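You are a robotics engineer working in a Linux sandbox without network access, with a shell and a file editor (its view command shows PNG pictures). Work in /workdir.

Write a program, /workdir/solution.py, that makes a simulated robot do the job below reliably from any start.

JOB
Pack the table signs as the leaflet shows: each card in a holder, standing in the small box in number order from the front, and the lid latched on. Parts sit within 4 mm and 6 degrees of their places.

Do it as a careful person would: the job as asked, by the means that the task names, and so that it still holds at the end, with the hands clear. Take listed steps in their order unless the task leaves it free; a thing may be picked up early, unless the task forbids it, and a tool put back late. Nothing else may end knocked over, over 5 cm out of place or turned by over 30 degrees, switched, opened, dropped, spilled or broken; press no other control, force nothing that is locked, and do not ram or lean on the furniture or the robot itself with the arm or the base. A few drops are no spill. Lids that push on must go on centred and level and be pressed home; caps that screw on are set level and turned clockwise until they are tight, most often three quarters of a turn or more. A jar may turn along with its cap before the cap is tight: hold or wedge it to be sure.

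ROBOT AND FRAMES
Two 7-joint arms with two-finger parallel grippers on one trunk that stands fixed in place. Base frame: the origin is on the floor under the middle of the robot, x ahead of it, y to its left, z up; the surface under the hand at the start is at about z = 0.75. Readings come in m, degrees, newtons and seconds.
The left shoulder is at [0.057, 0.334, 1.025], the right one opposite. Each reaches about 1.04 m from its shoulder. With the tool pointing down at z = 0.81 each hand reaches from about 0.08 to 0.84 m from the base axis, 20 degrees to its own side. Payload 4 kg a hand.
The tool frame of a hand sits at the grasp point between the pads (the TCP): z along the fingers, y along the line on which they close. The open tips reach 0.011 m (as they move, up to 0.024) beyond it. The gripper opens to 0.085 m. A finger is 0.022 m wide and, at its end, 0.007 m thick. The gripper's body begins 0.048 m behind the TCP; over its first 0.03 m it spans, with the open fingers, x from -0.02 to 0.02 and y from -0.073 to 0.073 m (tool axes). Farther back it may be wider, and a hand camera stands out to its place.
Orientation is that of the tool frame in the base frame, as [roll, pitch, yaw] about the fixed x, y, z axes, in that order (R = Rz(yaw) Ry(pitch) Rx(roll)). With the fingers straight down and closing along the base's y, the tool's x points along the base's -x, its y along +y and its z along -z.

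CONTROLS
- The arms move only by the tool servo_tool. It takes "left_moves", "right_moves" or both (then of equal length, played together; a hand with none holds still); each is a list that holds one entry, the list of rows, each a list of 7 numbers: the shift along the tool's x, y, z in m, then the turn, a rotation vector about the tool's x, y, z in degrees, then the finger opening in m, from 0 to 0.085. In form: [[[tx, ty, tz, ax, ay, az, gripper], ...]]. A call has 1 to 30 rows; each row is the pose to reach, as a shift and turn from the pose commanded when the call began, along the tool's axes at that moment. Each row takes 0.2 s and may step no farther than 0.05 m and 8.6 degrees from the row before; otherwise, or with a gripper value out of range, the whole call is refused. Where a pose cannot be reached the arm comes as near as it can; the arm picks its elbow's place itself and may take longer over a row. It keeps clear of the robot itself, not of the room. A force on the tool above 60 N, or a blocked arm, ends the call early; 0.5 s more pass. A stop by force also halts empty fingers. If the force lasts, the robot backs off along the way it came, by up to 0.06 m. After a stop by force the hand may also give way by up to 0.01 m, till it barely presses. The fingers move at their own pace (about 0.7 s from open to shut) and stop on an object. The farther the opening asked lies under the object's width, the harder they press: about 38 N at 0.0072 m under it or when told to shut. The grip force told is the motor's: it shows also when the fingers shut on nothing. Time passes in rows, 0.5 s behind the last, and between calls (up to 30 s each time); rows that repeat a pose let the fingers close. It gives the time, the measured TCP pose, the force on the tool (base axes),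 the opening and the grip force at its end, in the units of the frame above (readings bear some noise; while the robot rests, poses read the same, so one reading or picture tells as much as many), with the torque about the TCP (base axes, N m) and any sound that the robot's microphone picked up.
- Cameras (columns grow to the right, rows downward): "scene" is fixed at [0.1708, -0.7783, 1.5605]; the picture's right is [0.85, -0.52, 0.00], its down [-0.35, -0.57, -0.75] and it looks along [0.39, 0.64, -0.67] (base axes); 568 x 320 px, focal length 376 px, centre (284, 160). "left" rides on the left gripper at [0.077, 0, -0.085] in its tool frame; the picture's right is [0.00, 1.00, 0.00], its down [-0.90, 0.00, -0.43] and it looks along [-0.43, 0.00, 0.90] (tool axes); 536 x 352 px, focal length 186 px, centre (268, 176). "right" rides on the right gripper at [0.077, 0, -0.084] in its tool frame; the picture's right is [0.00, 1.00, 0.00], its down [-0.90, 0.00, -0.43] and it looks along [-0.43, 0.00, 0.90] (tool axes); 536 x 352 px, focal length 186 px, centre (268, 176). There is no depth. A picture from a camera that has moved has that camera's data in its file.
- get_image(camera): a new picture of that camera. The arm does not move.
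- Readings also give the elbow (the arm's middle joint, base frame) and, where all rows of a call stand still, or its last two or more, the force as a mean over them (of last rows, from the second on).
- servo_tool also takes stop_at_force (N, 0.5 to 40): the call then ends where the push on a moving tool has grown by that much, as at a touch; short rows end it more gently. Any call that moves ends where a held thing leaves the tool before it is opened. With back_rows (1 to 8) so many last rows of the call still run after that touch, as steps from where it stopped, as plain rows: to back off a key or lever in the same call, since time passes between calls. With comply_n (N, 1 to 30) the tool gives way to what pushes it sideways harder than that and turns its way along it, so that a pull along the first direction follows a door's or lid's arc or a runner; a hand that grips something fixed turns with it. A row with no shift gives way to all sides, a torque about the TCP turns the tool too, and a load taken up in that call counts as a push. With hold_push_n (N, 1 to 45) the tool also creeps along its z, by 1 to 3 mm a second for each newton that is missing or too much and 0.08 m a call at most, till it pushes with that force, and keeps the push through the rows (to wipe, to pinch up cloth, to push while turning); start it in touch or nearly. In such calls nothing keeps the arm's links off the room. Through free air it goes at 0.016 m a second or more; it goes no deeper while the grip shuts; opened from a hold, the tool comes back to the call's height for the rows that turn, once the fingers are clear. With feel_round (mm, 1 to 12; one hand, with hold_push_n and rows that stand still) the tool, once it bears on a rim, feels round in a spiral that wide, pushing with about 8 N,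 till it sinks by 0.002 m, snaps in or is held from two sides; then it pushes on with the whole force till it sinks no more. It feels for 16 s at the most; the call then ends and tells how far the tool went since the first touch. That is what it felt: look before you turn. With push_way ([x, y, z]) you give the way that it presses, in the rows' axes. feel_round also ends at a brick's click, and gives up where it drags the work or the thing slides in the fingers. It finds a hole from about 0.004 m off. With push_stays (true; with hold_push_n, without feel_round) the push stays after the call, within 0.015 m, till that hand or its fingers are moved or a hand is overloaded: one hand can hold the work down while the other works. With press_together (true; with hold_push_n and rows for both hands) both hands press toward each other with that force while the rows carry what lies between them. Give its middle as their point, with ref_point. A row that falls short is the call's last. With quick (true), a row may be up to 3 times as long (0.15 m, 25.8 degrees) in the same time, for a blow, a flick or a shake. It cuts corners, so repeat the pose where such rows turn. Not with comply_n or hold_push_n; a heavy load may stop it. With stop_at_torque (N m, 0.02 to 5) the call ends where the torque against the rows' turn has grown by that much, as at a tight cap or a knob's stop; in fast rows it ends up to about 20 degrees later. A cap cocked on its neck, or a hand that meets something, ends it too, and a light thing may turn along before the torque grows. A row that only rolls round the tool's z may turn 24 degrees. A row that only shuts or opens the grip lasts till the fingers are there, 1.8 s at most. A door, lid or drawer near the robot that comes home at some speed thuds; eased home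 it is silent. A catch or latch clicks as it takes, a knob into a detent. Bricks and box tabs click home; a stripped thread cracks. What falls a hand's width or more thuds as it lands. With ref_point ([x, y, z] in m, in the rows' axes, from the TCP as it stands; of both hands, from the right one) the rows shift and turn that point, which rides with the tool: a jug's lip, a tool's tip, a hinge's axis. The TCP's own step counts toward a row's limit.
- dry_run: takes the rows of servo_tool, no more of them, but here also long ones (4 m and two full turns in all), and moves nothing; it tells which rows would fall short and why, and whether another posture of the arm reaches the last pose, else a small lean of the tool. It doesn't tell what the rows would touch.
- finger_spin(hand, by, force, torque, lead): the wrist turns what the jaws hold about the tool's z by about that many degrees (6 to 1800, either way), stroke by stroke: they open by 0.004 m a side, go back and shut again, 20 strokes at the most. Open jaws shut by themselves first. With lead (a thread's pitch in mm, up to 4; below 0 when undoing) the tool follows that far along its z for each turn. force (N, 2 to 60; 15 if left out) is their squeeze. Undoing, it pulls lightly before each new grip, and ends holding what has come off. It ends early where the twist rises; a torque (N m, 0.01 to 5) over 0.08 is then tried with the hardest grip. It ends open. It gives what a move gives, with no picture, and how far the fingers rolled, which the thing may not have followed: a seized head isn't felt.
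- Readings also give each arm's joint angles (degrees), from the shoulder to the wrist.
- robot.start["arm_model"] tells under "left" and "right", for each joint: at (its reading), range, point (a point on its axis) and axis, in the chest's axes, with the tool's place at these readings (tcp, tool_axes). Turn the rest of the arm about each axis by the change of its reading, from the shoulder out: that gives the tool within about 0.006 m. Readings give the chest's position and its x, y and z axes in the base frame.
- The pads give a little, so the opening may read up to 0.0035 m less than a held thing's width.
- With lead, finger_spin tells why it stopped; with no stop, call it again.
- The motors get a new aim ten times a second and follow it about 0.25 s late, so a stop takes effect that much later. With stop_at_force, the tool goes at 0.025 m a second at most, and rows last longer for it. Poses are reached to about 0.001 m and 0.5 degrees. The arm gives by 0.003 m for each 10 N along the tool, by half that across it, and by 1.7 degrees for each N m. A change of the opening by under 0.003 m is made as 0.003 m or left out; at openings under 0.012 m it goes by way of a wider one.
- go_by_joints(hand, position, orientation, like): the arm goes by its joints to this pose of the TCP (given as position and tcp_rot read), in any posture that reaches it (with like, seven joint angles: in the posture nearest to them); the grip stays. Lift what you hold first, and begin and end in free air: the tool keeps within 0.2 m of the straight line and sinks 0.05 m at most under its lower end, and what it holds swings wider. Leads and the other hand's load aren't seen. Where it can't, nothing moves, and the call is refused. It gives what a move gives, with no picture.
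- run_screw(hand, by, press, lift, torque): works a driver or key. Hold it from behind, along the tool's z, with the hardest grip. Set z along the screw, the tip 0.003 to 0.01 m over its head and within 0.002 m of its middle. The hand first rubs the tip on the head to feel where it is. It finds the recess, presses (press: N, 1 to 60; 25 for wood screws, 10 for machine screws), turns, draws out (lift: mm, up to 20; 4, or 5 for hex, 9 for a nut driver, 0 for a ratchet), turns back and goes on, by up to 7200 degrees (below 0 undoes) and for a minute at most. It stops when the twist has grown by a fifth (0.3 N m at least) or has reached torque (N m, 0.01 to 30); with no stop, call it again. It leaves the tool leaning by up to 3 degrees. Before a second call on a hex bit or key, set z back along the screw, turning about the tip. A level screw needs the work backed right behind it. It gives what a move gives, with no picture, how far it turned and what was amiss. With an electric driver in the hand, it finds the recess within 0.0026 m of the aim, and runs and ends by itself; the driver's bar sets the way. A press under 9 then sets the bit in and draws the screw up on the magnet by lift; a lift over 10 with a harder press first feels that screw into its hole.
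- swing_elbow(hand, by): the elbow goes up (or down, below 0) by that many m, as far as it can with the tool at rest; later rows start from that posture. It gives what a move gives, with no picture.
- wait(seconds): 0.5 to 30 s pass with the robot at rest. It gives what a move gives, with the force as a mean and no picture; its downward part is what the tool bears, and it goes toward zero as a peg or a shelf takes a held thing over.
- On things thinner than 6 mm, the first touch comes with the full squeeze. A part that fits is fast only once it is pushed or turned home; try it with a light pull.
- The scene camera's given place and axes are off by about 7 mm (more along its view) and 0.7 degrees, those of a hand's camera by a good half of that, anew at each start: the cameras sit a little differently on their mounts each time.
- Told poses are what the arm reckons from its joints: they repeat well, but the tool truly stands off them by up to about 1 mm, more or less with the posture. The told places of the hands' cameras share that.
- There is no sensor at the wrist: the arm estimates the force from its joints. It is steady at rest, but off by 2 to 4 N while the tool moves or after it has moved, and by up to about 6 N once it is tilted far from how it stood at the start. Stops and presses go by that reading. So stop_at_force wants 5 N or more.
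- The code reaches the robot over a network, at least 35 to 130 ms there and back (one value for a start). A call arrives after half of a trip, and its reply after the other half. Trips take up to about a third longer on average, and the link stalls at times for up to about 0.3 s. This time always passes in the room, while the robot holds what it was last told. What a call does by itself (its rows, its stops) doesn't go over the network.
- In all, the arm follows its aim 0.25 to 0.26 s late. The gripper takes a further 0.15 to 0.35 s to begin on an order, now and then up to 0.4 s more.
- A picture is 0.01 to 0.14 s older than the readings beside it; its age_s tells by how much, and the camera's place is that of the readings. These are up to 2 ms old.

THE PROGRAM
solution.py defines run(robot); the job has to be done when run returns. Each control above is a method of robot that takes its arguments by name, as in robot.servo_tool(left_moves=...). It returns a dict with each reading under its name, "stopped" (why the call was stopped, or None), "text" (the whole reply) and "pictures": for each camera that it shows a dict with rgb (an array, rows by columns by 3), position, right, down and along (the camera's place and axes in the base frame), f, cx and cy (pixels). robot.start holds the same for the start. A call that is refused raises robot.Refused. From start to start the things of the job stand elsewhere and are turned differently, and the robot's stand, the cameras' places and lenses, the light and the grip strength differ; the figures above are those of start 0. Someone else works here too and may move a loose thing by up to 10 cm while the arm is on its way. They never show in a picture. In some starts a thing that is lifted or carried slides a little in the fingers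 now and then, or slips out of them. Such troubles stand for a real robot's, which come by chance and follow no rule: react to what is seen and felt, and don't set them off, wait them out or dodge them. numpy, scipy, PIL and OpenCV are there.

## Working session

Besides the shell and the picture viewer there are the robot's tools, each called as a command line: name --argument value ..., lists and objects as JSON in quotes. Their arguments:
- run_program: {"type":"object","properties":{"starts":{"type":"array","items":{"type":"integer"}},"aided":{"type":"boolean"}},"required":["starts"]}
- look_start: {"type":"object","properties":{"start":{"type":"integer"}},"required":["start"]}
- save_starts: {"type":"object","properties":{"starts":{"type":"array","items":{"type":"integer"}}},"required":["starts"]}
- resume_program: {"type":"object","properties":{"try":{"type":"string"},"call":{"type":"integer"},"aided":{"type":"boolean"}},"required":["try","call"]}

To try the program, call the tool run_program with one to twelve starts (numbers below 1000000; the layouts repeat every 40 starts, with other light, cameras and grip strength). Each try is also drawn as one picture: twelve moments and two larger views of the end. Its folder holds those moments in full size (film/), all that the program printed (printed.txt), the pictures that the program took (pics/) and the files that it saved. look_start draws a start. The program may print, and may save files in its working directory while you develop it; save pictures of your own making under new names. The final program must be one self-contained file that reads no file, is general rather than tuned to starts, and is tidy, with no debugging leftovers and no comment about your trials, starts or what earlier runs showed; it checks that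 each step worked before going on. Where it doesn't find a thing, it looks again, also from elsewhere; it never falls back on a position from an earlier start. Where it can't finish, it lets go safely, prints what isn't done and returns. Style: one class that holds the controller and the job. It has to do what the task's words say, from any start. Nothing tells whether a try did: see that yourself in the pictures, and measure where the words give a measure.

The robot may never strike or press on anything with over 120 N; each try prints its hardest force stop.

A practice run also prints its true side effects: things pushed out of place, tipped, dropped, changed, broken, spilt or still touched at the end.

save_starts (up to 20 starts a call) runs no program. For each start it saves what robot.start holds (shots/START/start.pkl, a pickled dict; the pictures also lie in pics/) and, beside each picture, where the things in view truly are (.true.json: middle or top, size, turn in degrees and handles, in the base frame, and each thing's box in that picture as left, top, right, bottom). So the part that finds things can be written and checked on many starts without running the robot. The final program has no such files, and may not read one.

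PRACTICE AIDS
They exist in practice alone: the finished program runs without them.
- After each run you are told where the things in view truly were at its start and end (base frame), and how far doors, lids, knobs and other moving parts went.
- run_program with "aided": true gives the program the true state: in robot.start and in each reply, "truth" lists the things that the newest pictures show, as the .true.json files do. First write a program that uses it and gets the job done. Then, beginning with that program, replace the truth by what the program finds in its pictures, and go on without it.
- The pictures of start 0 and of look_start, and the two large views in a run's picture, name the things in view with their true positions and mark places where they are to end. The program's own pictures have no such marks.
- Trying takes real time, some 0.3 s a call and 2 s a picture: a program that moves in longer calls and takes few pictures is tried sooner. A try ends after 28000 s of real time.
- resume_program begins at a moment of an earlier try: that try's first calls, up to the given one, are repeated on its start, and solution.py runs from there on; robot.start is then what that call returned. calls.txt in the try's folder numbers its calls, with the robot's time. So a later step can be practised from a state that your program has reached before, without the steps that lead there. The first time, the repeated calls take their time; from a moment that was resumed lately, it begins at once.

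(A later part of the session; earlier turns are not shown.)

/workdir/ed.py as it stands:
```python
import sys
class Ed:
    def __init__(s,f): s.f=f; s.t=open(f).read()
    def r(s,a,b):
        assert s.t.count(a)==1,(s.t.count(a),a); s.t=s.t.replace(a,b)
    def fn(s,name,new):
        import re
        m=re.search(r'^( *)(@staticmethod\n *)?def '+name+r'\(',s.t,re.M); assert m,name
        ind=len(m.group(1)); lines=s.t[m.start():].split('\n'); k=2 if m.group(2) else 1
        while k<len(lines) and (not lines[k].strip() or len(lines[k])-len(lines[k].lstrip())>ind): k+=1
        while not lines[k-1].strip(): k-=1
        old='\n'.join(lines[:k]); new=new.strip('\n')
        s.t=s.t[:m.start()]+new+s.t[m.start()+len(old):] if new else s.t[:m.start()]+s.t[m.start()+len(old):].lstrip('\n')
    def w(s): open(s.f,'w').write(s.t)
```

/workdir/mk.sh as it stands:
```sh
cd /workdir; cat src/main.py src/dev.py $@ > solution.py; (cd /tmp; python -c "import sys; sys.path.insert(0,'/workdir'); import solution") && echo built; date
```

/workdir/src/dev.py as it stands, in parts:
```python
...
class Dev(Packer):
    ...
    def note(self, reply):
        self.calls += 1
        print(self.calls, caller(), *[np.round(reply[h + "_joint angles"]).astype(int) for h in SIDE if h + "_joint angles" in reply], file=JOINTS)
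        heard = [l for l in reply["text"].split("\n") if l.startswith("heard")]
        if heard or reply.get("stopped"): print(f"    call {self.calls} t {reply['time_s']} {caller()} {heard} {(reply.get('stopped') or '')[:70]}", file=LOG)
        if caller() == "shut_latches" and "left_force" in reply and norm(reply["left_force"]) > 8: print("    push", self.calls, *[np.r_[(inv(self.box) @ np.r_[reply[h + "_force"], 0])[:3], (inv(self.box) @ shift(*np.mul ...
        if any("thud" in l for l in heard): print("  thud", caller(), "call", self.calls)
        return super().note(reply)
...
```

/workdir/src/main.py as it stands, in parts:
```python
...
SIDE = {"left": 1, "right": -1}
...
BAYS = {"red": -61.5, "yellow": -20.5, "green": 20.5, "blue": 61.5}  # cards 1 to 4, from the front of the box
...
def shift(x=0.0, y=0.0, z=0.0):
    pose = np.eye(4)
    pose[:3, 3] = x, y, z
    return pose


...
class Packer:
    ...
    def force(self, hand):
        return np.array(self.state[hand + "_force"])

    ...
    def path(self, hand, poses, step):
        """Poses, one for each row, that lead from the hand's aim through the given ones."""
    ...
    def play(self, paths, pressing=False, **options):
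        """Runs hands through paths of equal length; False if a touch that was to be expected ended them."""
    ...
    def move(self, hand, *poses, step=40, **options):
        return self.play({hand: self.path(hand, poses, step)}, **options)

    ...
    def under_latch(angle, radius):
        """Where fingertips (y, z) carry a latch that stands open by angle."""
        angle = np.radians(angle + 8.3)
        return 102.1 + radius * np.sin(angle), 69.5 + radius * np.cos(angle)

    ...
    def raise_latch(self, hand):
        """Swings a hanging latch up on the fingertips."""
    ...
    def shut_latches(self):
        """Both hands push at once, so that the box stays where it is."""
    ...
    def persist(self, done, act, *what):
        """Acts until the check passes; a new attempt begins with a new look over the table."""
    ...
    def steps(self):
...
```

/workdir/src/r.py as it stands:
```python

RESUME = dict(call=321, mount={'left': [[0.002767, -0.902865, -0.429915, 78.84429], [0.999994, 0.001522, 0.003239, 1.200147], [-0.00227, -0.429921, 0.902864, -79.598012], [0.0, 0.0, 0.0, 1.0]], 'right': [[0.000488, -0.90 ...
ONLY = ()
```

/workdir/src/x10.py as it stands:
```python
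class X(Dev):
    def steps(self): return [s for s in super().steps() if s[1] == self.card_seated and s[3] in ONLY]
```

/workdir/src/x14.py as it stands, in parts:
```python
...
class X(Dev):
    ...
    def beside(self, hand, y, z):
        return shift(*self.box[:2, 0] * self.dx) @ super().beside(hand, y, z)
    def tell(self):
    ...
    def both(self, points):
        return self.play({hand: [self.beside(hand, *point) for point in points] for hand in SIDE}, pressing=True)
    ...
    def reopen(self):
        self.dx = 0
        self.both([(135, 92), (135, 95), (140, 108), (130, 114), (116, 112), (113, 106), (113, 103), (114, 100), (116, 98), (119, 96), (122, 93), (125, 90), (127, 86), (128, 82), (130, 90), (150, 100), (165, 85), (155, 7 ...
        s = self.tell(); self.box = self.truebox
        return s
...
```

run_program --starts '[131,138,132]' --aided true

```text
start 131: the program ran to its end; ended at 340 s after 216 calls; force stops 0; side effects: none; picture: runs/087_start131/film.png
truly, at the start (base frame, m): small clear box middle [0.671, -0.1, 0.797], turned -82.0 degrees; lid with the black handle middle [0.686, -0.395, 0.769], turned 18.0 degrees; acrylic sign holder middle [0.543, 0.168, 0.781], turned -93.0 degrees; red table card middle [0.657, 0.337, 0.791], turned 6.0 degrees; acrylic sign holder middle [0.641, 0.119, 0.781], turned -102.0 degrees; yellow table card middle [0.663, 0.278, 0.791], turned 6.0 degrees; acrylic sign holder middle [0.715, 0.162, 0.781], turned -87.0 degrees; green table card middle [0.654, 0.367, 0.791], turned 6.0 degrees; acrylic sign holder middle [0.899, 0.064, 0.781], turned -61.0 degrees; blue table card middle [0.66, 0.304, 0.791], turned 6.0 degrees; marker pack middle [0.615, 0.435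, 0.759], turned -3.0 degrees; card rack middle [0.659, 0.32, 0.76], turned 6.0 degrees; red timer middle [0.765, 0.435, 0.759], turned -95.0 degrees; brown kit box inner wall middle [0.69, 0.531, 0.751], turned to -0.0 degrees (shut 90.0, open 0.0); brown kit box left front ear middle [0.567, 0.591, 0.751], turned to -0.0 degrees (shut 90.0, open 0.0); brown kit box wall top middle [0.69, 0.56, 0.751], turned to -0.0 degrees (shut 90.0, open 0.0)
truly, at the end (base frame, m): small clear box middle [0.666, -0.211, 0.798], turned -84.0 degrees; lid with the black handle middle [0.665, -0.211, 0.851], turned 96.0 degrees; acrylic sign holder middle [0.543, 0.168, 0.781], turned -93.0 degrees; red table card middle [0.657, 0.337, 0.791], turned 6.0 degrees; acrylic sign holder middle [0.643, 0.075, 0.781], turned -103.0 degrees; yellow table card middle [0.663, 0.278, 0.791], turned 6.0 degrees; green table card middle [0.654, 0.367, 0.791], turned 6.0 degrees; acrylic sign holder middle [0.899, 0.064, 0.781], turned -61.0 degrees; blue table card middle [0.66, 0.304, 0.791], turned 6.0 degrees; right latch of the small box middle [0.677, -0.32, 0.839], turned to 8.7 degrees (shut 0.0, open 158.0); left latch of the small box middle [0.654, -0.09, 0.83], turned to 69.1 degrees (shut 0.0, open 158.0); table sign leaflet middle [0.913, -0.289, 0.895], turned -90.0 degrees; card rack middle [0.659, 0.32, 0.76], turned 6.0 degrees
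truly, parts that move: brown kit box inner wall turns from 90 (shut) to 0 (open) degrees: -0 at the start, -0 to -0 on the way, -0 at the end; brown kit box left front ear turns from 90 (shut) to 0 (open) degrees: -0 at the start, -0 to -0 on the way, -0 at the end; brown kit box wall top turns from 90 (shut) to 0 (open) degrees: -0 at the start, -0 to -0 on the way, -0 at the end; right latch of the small box turns from 0 (shut) to 158 (open) degrees: 158 at the start, 8.3 to 158 on the way, 8.7 at the end; left latch of the small box turns from 0 (shut) to 158 (open) degrees: 158 at the start, 67.3 to 158 on the way, 69.1 at the end; brown kit box front wall turns from 90 (shut) to 0 (open) degrees: -0 at the start, -0 to -0 on the way, -0 at the end
  (call 8, picture 0)
  STOP stopped in row 9 (left hand): the force on the tool changed 
Trouble: something is in the way of the left hand.
  (call 24, picture 7)
  MISS survey left [-2.8  1.5  0.7 -0.   0.3  0.3] [649.4  54.8 910.   -0.3 -49.7 -81.6] [-24.  63. -59.  80.   4.  38.  74.] call 26
  STOP stopped in row 9 (left hand): the force on the tool changed 
Trouble: something is in the way of the left hand.
  (call 42, picture 14)
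  MISS survey left [-2.7  1.1  1.2  0.   0.1 -0.2] [ 500.  400. 1045.   -0.  -35.  -60.] [-79.  42. -81.  95.  10.  61.  63.] call 45
  STOP stopped in row 9 (left hand): the force on the tool changed 
Trouble: the box is not where it was seen.
  (call 67, picture 23)
  STOP stopped in row 10 (left hand): the force on the tool changed
  (call 92, picture 33)
  STOP stopped in row 10 (left hand): the force on the tool changed
  STOP stopped in row 10 (right hand): the force on the tool change
left 101/38<0,-4,3;4> 80/39<1,-2,-3;3> 77/39 74/39 71/39 69/39 70/40<2,-2,0;2> 70/40 70/40 70/40 70/40 67/40
right 69/42<0,-7,0;7> 69/40 69/36 69/30 69/18 69/16 69/10 69/8 69/8 69/8 69/8<-1,1,1;1> 69/8
t 339.9 calls 216 pictures 82

start 138: the program ran to its end; ended at 412 s after 253 calls; force stops 0; side effects: none; picture: runs/087_start138/film.png
truly, at the start (base frame, m): small clear box middle [0.609, -0.097, 0.797], turned -105.0 degrees; lid with the black handle middle [0.619, -0.389, 0.769], turned 112.0 degrees; acrylic sign holder middle [0.516, 0.153, 0.781], turned -76.0 degrees; red table card middle [0.754, 0.319, 0.791], turned -11.0 degrees; acrylic sign holder middle [0.601, 0.153, 0.781], turned -86.0 degrees; yellow table card middle [0.743, 0.26, 0.791], turned -11.0 degrees; acrylic sign holder middle [0.677, 0.129, 0.781], turned -95.0 degrees; green table card middle [0.759, 0.349, 0.791], turned -11.0 degrees; acrylic sign holder middle [0.808, 0.084, 0.781], turned -70.0 degrees; blue table card middle [0.748, 0.286, 0.791], turned -11.0 degrees; marker pack middle [0.565, 0.435, 0.759], turned -3.0 degrees; right latch of the small box middle [0.58, -0.207, 0.81], turned to 158.0 degrees (shut 0.0, open 158.0); left latch of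 the small box middle [0.639, 0.012, 0.81], turned to 158.0 degrees (shut 0.0, open 158.0); red timer middle [0.715, 0.435, 0.759], turned -95.0 degrees; card rack middle [0.751, 0.303, 0.76], turned -11.0 degrees; brown kit box inner wall middle [0.64, 0.531, 0.751], turned to -0.0 degrees (shut 90.0, open 0.0)
truly, at the end (base frame, m): small clear box middle [0.601, -0.149, 0.798], turned -113.0 degrees; lid with the black handle middle [0.631, -0.201, 0.847], turned -29.0 degrees; acrylic sign holder middle [0.516, 0.153, 0.781], turned -76.0 degrees; red table card middle [0.754, 0.319, 0.791], turned -11.0 degrees; acrylic sign holder middle [0.601, 0.153, 0.781], turned -86.0 degrees; yellow table card middle [0.743, 0.26, 0.791], turned -11.0 degrees; acrylic sign holder middle [0.666, 0.099, 0.781], turned -92.0 degrees; green table card middle [0.759, 0.349, 0.791], turned -11.0 degrees; acrylic sign holder middle [0.808, 0.084, 0.781], turned -70.0 degrees; blue table card middle [0.748, 0.286, 0.791], turned -11.0 degrees; right latch of the small box middle [0.556, -0.254, 0.838], turned to 29.2 degrees (shut 0.0, open 158.0); left latch of the small box middle [0.646, -0.044, 0.838], turned to 27.1 degrees (shut 0.0, open 158.0); table sign leaflet middle [0.858, -0.266, 0.895], turned -90.0 degrees; card rack middle [0.751, 0.303, 0.76], turned -11.0 degrees; marker pack middle [0.565, 0.435, 0.759], turned -3.0 degrees; red timer middle [0.715, 0.435, 0.759], turned -95.0 degrees
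truly, parts that move: right latch of the small box turns from 0 (shut) to 158 (open) degrees: 158 at the start, 29.2 to 158 on the way, 29.2 at the end; left latch of the small box turns from 0 (shut) to 158 (open) degrees: 158 at the start, 24.3 to 158 on the way, 27.1 at the end; brown kit box inner wall turns from 90 (shut) to 0 (open) degrees: -0 at the start, -0 to -0 on the way, -0 at the end; brown kit box left front ear turns from 90 (shut) to 0 (open) degrees: -0 at the start, -0 to -0 on the way, -0 at the end; brown kit box wall top turns from 90 (shut) to 0 (open) degrees: -0 at the start, -0 to -0 on the way, -0 at the end; brown kit box front wall turns from 90 (shut) to 0 (open) degrees: -0 at the start, -0 to -0 on the way, -0 at the end
  (call 9, picture 0)
  STOP stopped in row 9 (left hand): the force on the tool changed 
  (call 34, picture 10)
  STOP stopped in row 9 (left hand): the force on the tool changed 
  (call 60, picture 20)
  STOP stopped in row 9 (left hand): the force on the tool changed 
Trouble: something is in the way of the left hand.
  (call 77, picture 27)
  STOP stopped in row 10 (left hand): the force on the tool changed
  (call 103, picture 37)
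  STOP stopped in row 10 (left hand): the force on the tool changed
  (call 129, picture 47)
  STOP stopped in row 10 (left hand): the force on the tool changed
  STOP stopped in row 10 (right hand): the force on the tool change
left 64/69 62/69 58/69 55/69 52/69 24/76<6,1,11;73> 27/83<0,-5,-12;83> 27/83 27/83 27/83 27/83 27/83
right 27/63<0,0,1;3> 27/62 27/57 27/54 27/53 27/48 27/46 27/44 27/39<0,0,0;2> 27/36 27/34 27/29<0,0,0;2>
t 411.6 calls 253 pictures 96

start 132: the program ran to its end; ended at 368 s after 180 calls; force stops 0; side effects: none; picture: runs/087_start132/film.png
truly, at the start (base frame, m): small clear box middle [0.601, -0.08, 0.797], turned -88.0 degrees; lid with the black handle middle [0.623, -0.382, 0.769], turned 168.0 degrees; acrylic sign holder middle [0.515, 0.156, 0.781], turned -100.0 degrees; red table card middle [0.564, 0.34, 0.791], turned -5.0 degrees; acrylic sign holder middle [0.586, 0.142, 0.781], turned -94.0 degrees; yellow table card middle [0.558, 0.28, 0.791], turned -5.0 degrees; acrylic sign holder middle [0.658, 0.127, 0.781], turned -80.0 degrees; green table card middle [0.566, 0.369, 0.791], turned -5.0 degrees; acrylic sign holder middle [0.851, 0.093, 0.781], turned -120.0 degrees; blue table card middle [0.56, 0.306, 0.791], turned -5.0 degrees; right latch of the small box middle [0.606, -0.194, 0.81], turned to 158.0 degrees (shut 0.0, open 158.0); left latch of the small box middle [0.596, 0.033, 0.81], turned to 158.0 degrees (shut 0.0, open 158.0); card rack middle [0.562, 0.323, 0.76], turned -5.0 degrees
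truly, at the end (base frame, m): small clear box middle [0.601, -0.081, 0.797], turned -87.0 degrees; lid with the black handle middle [0.623, -0.382, 0.769], turned 168.0 degrees; acrylic sign holder middle [0.515, 0.156, 0.781], turned -100.0 degrees; red table card middle [0.564, 0.34, 0.791], turned -5.0 degrees; acrylic sign holder middle [0.579, 0.123, 0.781], turned -99.0 degrees; yellow table card middle [0.558, 0.28, 0.791], turned -5.0 degrees; acrylic sign holder middle [0.658, 0.127, 0.781], turned -80.0 degrees; green table card middle [0.566, 0.369, 0.791], turned -5.0 degrees; acrylic sign holder middle [0.851, 0.093, 0.781], turned -120.0 degrees; blue table card middle [0.56, 0.306, 0.791], turned -5.0 degrees; marker pack middle [0.565, 0.435, 0.759], turned -3.0 degrees; brown kit box left front ear middle [0.517, 0.591, 0.751], turned to -0.0 degrees (shut 90.0, open 0.0); card rack middle [0.562, 0.323, 0.76], turned -5.0 degrees; brown kit box inner wall middle [0.64, 0.531, 0.751], turned to -0.0 degrees (shut 90.0, open 0.0); brown kit box wall top middle [0.64, 0.56, 0.751], turned to -0.0 degrees (shut 90.0, open 0.0); brown kit box front wall middle [0.64, 0.59, 0.751], turned to -0.0 degrees (shut 90.0, open 0.0)
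truly, parts that move: right latch of the small box turns from 0 (shut) to 158 (open) degrees: 158 at the start, 157.9 to 158 on the way, 157.9 at the end; left latch of the small box turns from 0 (shut) to 158 (open) degrees: 158 at the start, 158 to 158 on the way, 158 at the end; brown kit box inner wall turns from 90 (shut) to 0 (open) degrees: -0 at the start, -0 to -0 on the way, -0 at the end; brown kit box left front ear turns from 90 (shut) to 0 (open) degrees: -0 at the start, -0 to -0 on the way, -0 at the end; brown kit box wall top turns from 90 (shut) to 0 (open) degrees: -0 at the start, -0 to -0 on the way, -0 at the end; brown kit box front wall turns from 90 (shut) to 0 (open) degrees: -0 at the start, -0 to -0 on the way, -0 at the end; brown kit box left side turns from 90 (shut) to 0 (open) degrees: 0 at the start, 0 to 0 on the way, 0 at the end
  (call 8, picture 0)
  STOP stopped in row 6 (left hand): the force on the tool changed 
Trouble: something is in the way of the left hand.
  (call 24, picture 7)
  STOP stopped in row 6 (left hand): the force on the tool changed 
Trouble: something is in the way of the left hand.
  (call 41, picture 14)
  STOP stopped in row 6 (left hand): the force on the tool changed 
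Trouble: something is in the way of the left hand.
  (call 58, picture 21)
  STOP stopped in row 6 (left hand): the force on the tool changed 
Trouble: something is in the way of the left hand.
  (call 75, picture 28)
  STOP stopped in row 6 (left hand): the force on the tool changed 
Trouble: something is in the way of the left hand.
  (call 92, picture 35)
  STOP stopped in row 6 (left hand): the force on the tool changed 
Trouble: something is in the way of the left hand.
  (call 109, picture 42)
  STOP stopped in row 6 (left hand): the force on the tool changed 
Trouble: something is in the way of the left hand.
  (call 126, picture 49)
  STOP stopped in row 6 (left hand): the force on the tool changed 
Trouble: something is in the way of the left hand.
  (call 143, picture 56)
  STOP stopped in row 6 (left hand): the force on the tool changed 
Trouble: something is in the way of the left hand.
  (call 160, picture 63)
  STOP stopped in row 9 (left hand): the force on the tool changed 
Trouble: something is in the way of the left hand.
Not done: the left latch is not raised, nor is what comes after that.
  MISS park left [-2.5  0.8  1.8  0.   0.2 -0.1] [ 440.  490. 1010.   -0.  -10.  -30.] [-82.  41. -90.  99.  38.  73.  16.] call 180
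t 367.9 calls 180 pictures 70
```

```bash
cd /workdir; cat > src/x18.py <<'E'
    def stroke(self, depth=90, z=94):
        self.clicks = 0
        swing = [self.under_latch(a, 29.5) for a in range(105, 40, -10)] + [(121, 89), (116, 92.5)]
        press = [(y, z) for y in range(112, depth - 1, -3)]
        if not self.both(swing + press + [(100, z), (108, z), (116, z), (124, z), (135, z)]):
            self.both([(120, z), (135, z)])
        return self.clicks
    def run(self):
        self.covered = True
        for h in SIDE: self.aim[h] = self.beside(h, 130, 54)
        self.tell()
        for rep in range(10):
            c = self.stroke()
            s = self.tell(); self.box = self.truebox
            print(f"{c} {s} open {self.reopen()}".replace("<0,0,1;1>", "").replace("<0,0,-1;1>", ""))
E
sed -i 's/print("  STOP", .*/print("  STOP", reply["stopped"][:130]) if "limit" in reply["stopped"] else 0/' src/x14.py; sh mk.sh src/r.py src/x14.py src/x18.py
```

```text
built
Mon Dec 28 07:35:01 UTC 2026
```

resume_program --try "073_start131" --call 321 --aided true

```text
start 131: the program ran to its end; ended at 676 s after 42 calls; force stops 1, the hardest at 60 N; side effects: none; picture: runs/088_start131/film.png
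truly, at the start (base frame, m): small clear box middle [0.671, -0.1, 0.797], turned -82.0 degrees; lid with the black handle middle [0.686, -0.395, 0.769], turned 18.0 degrees; acrylic sign holder middle [0.543, 0.168, 0.781], turned -93.0 degrees; red table card middle [0.657, 0.337, 0.791], turned 6.0 degrees; acrylic sign holder middle [0.641, 0.119, 0.781], turned -102.0 degrees; yellow table card middle [0.663, 0.278, 0.791], turned 6.0 degrees; acrylic sign holder middle [0.715, 0.162, 0.781], turned -87.0 degrees; green table card middle [0.654, 0.367, 0.791], turned 6.0 degrees; acrylic sign holder middle [0.899, 0.064, 0.781], turned -61.0 degrees; blue table card middle [0.66, 0.304, 0.791], turned 6.0 degrees; marker pack middle [0.615, 0.435, 0.759], turned -3.0 degrees; card rack middle [0.659, 0.32, 0.76], turned 6.0 degrees; red timer middle [0.765, 0.435, 0.759], turned -95.0 degrees; brown kit box inner wall middle [0.69, 0.531, 0.751], turned to -0.0 degrees (shut 90.0, open 0.0); brown kit box left front ear middle [0.567, 0.591, 0.751], turned to -0.0 degrees (shut 90.0, open 0.0); brown kit box wall top middle [0.69, 0.56, 0.751], turned to -0.0 degrees (shut 90.0, open 0.0)
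truly, at the end (base frame, m): small clear box middle [0.687, -0.11, 0.797], turned -87.0 degrees; lid with the black handle middle [0.686, -0.111, 0.85], turned 93.0 degrees; acrylic sign holder middle [0.666, -0.109, 0.785], turned -87.0 degrees; red table card middle [0.626, -0.113, 0.793], turned -87.0 degrees; acrylic sign holder middle [0.748, -0.105, 0.785], turned -87.0 degrees; yellow table card middle [0.667, -0.109, 0.793], turned -87.0 degrees; acrylic sign holder middle [0.626, -0.113, 0.785], turned -87.0 degrees; green table card middle [0.707, -0.106, 0.793], turned -87.0 degrees; acrylic sign holder middle [0.707, -0.107, 0.785], turned -87.0 degrees; blue table card middle [0.748, -0.104, 0.793], turned -87.0 degrees; right latch of the small box middle [0.693, -0.217, 0.84], turned to -0.0 degrees (shut 0.0, open 158.0); left latch of the small box middle [0.682, -0.003, 0.84], turned to -0.0 degrees (shut 0.0, open 158.0); table sign leaflet middle [0.913, -0.289, 0.895], turned -90.0 degrees; card rack middle [0.657, 0.331, 0.76], turned 5.0 degrees; marker pack middle [0.615, 0.435, 0.759], turned -3.0 degrees
truly, parts that move: brown kit box inner wall turns from 90 (shut) to 0 (open) degrees: -0 at the start, -0 to -0 on the way, -0 at the end; brown kit box left front ear turns from 90 (shut) to 0 (open) degrees: -0 at the start, -0 to -0 on the way, -0 at the end; brown kit box wall top turns from 90 (shut) to 0 (open) degrees: -0 at the start, -0 to -0 on the way, -0 at the end; left latch of the small box turns from 0 (shut) to 158 (open) degrees: 65.3 at the start, 0 to 66.3 on the way, -0 at the end; right latch of the small box turns from 0 (shut) to 158 (open) degrees: 65.5 at the start, 0 to 65.5 on the way, -0 at the end
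1 9/0<1,-4,0;1> open 66/0<1,-4,0;1>
  STOP stopped in row 19 (left hand): the force on the tool passed its limit at 60 N (the readings are from after the stop); the commande
1 0/0<5,-3,0;3> open 0/0
0 0/0<2,0,0;1> open 0/0
0 0/0<1,0,0;2> open 0/0
0 0/0 open 0/0
0 0/0 open 0/0
0 0/0<1,1,0;2> open 0/0
0 0/0<1,0,0;2> open 0/0
0 0/0 open 0/0
0 0/0 open 0/0
t 675.6 calls 363 pictures 21
```

```bash
cd /workdir; cat > src/x18.py <<'E'
    def run(self):
        self.covered = True
        for h in SIDE: self.aim[h] = self.beside(h, 130, 54)
        self.tell()
        out = []
        for rep in range(16):
            swing = [self.under_latch(a, 29.5) for a in range(105, 40, -10)] + [(121, 89), (116, 92.5)]
            self.both(swing + [(y, 94) for y in (112, 109, 109, 114, 122, 135)])
            s = self.tell(); self.box = self.truebox
            out.append(f"{s} open {self.reopen()}".replace("<0,0,1;1>", "").replace("<0,0,-1;1>", ""))
        print("; ".join(out))
E
sh mk.sh src/r.py src/x14.py src/x18.py
```

```text
built
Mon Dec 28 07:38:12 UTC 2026
```

resume_program --try "073_start131" --call 321 --aided true

```text
start 131: the program ran to its end; ended at 712 s after 65 calls; force stops 0; side effects: none; picture: runs/089_start131/film.png
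truly, at the start (base frame, m): small clear box middle [0.671, -0.1, 0.797], turned -82.0 degrees; lid with the black handle middle [0.686, -0.395, 0.769], turned 18.0 degrees; acrylic sign holder middle [0.543, 0.168, 0.781], turned -93.0 degrees; red table card middle [0.657, 0.337, 0.791], turned 6.0 degrees; acrylic sign holder middle [0.641, 0.119, 0.781], turned -102.0 degrees; yellow table card middle [0.663, 0.278, 0.791], turned 6.0 degrees; acrylic sign holder middle [0.715, 0.162, 0.781], turned -87.0 degrees; green table card middle [0.654, 0.367, 0.791], turned 6.0 degrees; acrylic sign holder middle [0.899, 0.064, 0.781], turned -61.0 degrees; blue table card middle [0.66, 0.304, 0.791], turned 6.0 degrees; marker pack middle [0.615, 0.435, 0.759], turned -3.0 degrees; card rack middle [0.659, 0.32, 0.76], turned 6.0 degrees; red timer middle [0.765, 0.435, 0.759], turned -95.0 degrees; brown kit box inner wall middle [0.69, 0.531, 0.751], turned to -0.0 degrees (shut 90.0, open 0.0); brown kit box left front ear middle [0.567, 0.591, 0.751], turned to -0.0 degrees (shut 90.0, open 0.0); brown kit box wall top middle [0.69, 0.56, 0.751], turned to -0.0 degrees (shut 90.0, open 0.0)
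truly, at the end (base frame, m): small clear box middle [0.685, -0.11, 0.797], turned -85.0 degrees; lid with the black handle middle [0.684, -0.109, 0.85], turned 96.0 degrees; acrylic sign holder middle [0.664, -0.112, 0.785], turned -84.0 degrees; red table card middle [0.624, -0.117, 0.793], turned -84.0 degrees; acrylic sign holder middle [0.745, -0.103, 0.785], turned -85.0 degrees; yellow table card middle [0.664, -0.112, 0.793], turned -84.0 degrees; acrylic sign holder middle [0.624, -0.116, 0.785], turned -85.0 degrees; green table card middle [0.705, -0.109, 0.793], turned -84.0 degrees; acrylic sign holder middle [0.705, -0.109, 0.785], turned -84.0 degrees; blue table card middle [0.745, -0.103, 0.793], turned -85.0 degrees; right latch of the small box middle [0.696, -0.23, 0.833], turned to 57.1 degrees (shut 0.0, open 158.0); left latch of the small box middle [0.674, 0.01, 0.833], turned to 53.4 degrees (shut 0.0, open 158.0); table sign leaflet middle [0.913, -0.289, 0.895], turned -90.0 degrees; card rack middle [0.657, 0.331, 0.76], turned 5.0 degrees; marker pack middle [0.615, 0.435, 0.759], turned -3.0 degrees
truly, parts that move: brown kit box inner wall turns from 90 (shut) to 0 (open) degrees: -0 at the start, -0 to -0 on the way, -0 at the end; brown kit box left front ear turns from 90 (shut) to 0 (open) degrees: -0 at the start, -0 to -0 on the way, -0 at the end; brown kit box wall top turns from 90 (shut) to 0 (open) degrees: -0 at the start, -0 to -0 on the way, -0 at the end; left latch of the small box turns from 0 (shut) to 158 (open) degrees: 65.3 at the start, 8.6 to 65.3 on the way, 53.4 at the end; right latch of the small box turns from 0 (shut) to 158 (open) degrees: 65.5 at the start, 8.5 to 65.5 on the way, 57.1 at the end
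9/8<1,-2,0;1> open 59/60; 9/9 open 45/49; 9/8 open 59/60; 9/8 open 59/63; 9/8 open 58/61; 9/8 open 58/62; 9/8 open 59/63; 9/9 open 59/60; 9/9 open 57/59; 9/9 open 61/63; 9/9<1,1,0;2> open 60/61<0,0,0;2>; 9/8<0,-1,0;2> open 59/63; 9/8 open 53/62<0,0,0;3>; 9/9<2,0,0;2> open 58/61; 9/9 open 50/64<0,0,0;3>; 9/9 open 53/57<2,-2,0;2>
t 712.1 calls 386 pictures 33
```

```bash
cd /workdir; cp src/main.py src/main_v3c.py; cat > /tmp/e1.py <<'E'
import sys; sys.path.insert(0,'/workdir')
from ed import Ed
e=Ed('/workdir/src/main.py')
e.r('''        self.play({hand: [shift(z=-8) @ start, shift(z=-4) @ start] + arc}, pressing=True)
        self.move(hand, shift(z=-4) @ arc[-1] @ shift(z=-12), self.beside(hand, 185, 115), step=12)
''','''        free = shift(z=-4) @ arc[-1] @ shift(z=-12)
        self.play({hand: [shift(z=-8) @ start, shift(z=-4) @ start, *arc, free]}, pressing=True)
        self.move(hand, self.beside(hand, 185, 115), step=12)
''')
e.fn('shut_latches','''    def shut_latches(self):
        """Swings both latches over the lid in one stroke and presses them home; the hands balance each other."""
        def both(points):
            return self.play({hand: [self.beside(hand, *point) for point in points] for hand in SIDE}, pressing=True)

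        for hand in SIDE:
            if self.latches[hand] >= 100:
                self.raise_latch(hand)
        rest = {hand: self.force(hand) for hand in SIDE}
        self.clicks = 0
        under = [(170, 90), (155, 72), (140, 60), (130, 54), (130, 54)]
        swing = [self.under_latch(angle, 29.5) for angle in range(105, 40, -10)] + [(121, 89), (116, 92.5)]
        strokes = [under + swing + [(y, 94) for y in range(113, 102, -2)]]
        strokes += [[(y + 2, 94), (y, 94)] for y in range(99, 74, -4)]
        for stroke in strokes:
            if not both(stroke) or self.clicks >= 2 or max(norm(self.force(hand) - rest[hand]) for hand in SIDE) > 46:
                break
        self.play({hand: [shift(*self.box[:2, 1] * SIDE[hand] * back) @ self.aim[hand] for back in range(4, 49, 4)]
                   for hand in SIDE}, pressing=True)
''')
e.fn('steps','''    def undone(self, steps):
        """Takes the steps in their order, up to the first that fails, and tells what is missing then."""
        return next((missing for missing, *step in steps if not self.persist(*step)), None)

    def filling(self):
        for colour in ("blue", "red", "yellow", "green"):
            yield f"the holder for the {colour} card is not in its bay", self.bay_filled, self.fill_bay, colour
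        for colour in BAYS:
            yield f"the {colour} card is not in its holder", self.card_seated, self.insert_card, colour

    def closing(self):
        for hand in SIDE:
            yield f"the {hand} latch is not raised", self.latch_raised, self.set_latch, hand
        yield "the lid is not on", self.lid_seated, self.put_lid_on
        yield "the lid is not latched", self.latches_shut, self.shut_latches
''')
e.r('''        for missing, *step in self.steps():
            if not self.persist(*step):
                print(f"Not done: {missing}, nor is what comes after that.")
                break
        else:
            print("The signs are packed and the lid is latched.")
''','''        missing = self.undone(self.filling())
        if not missing:
            missing = self.undone(self.closing())
            if missing and not self.covered:
                missing = self.undone(self.closing())
        print(f"Not done: {missing}, nor what comes after that." if missing else "The signs are packed and latched in.")
''')
e.w()
E
python /tmp/e1.py; grep -n "steps" src/x*.py src/dev.py | cut -c1-140; awk 'length>120' src/main.py; sed -i 's/(reply.get(.stopped.) or ..)\[:70\]/(reply.get("stopped") or "")[:85]/' src/dev.py; grep -n "\[:85\]\|\[:70\]" src/dev.py | cut -c1-200
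```

```text
src/x10.py:2:    def steps(self): return [s for s in super().steps() if s[1] == self.card_seated and s[3] in ONLY]
src/x11.py:2:    def steps(self): return [s for s in super().steps() if s[1] == self.card_seated and s[3] in ONLY]
src/x12.py:4:    def steps(self): return list(super().steps())[8:]
src/x17.py:12:    def steps(self):
src/x17.py:13:        return list(super().steps())[8:]
src/x3.py:2:    def steps(self):
src/x3.py:3:        return [s for s in super().steps() if "card is not in its holder" in s[0] and s[-1] in ONLY]
src/x5.py:17:                        steps = np.array([offset(p, self.aim[hand]) for p in poses])
src/x5.py:18:                        rows = np.c_[steps[:, :3] / 1000, steps[:, 3:], np.full(len(steps), 0.034)]
src/x6.py:3:    def steps(self): return list(super().steps())[:4]
src/x7.py:2:    def steps(self): return list(super().steps())[:4]
src/x8.py:4:    def steps(self): return list(super().steps())[:8]
src/x9.py:2:    def steps(self): return list(super().steps())[8:]
55:        if heard or reply.get("stopped"): print(f"    call {self.calls} t {reply['time_s']} {caller()} {heard} {(reply.get("stopped") or "")[:85]}", file=LOG)
```

```bash
cd /workdir; sed -i "s/(reply.get(\"stopped\") or \"\")\[:85\]/(reply.get('stopped') or '')[:85]/" src/dev.py
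sed -i 's/    def steps(self): return list(super().steps())\[:4\]/    def filling(self): return list(super().filling())[:4]\n    def closing(self): return []/' src/x6.py
sed -i 's/    def steps(self): return list(super().steps())\[:8\]/    def closing(self): return []/' src/x8.py
sed -i 's/    def steps(self): return \[s for s in super().steps() if \(.*\)$/    def closing(self): return []\n    def filling(self): return [s for s in super().filling() if \1/' src/x10.py
sed -i 's/    def steps(self): return list(super().steps())\[8:\]/    def filling(self): return []/' src/x12.py
sed -i 's/caller() == "shut_latches" and "left_force" in reply and norm(reply\["left_force"\]) > 8/caller() == "shut_latches" and "left_force" in reply and norm(reply["left_force"]) > 5/' src/dev.py
sh mk.sh; df -h /workdir | tail -1
```

```text
built
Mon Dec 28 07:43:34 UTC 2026
/dev/vda        252G  8.2G   73G  11% /
```

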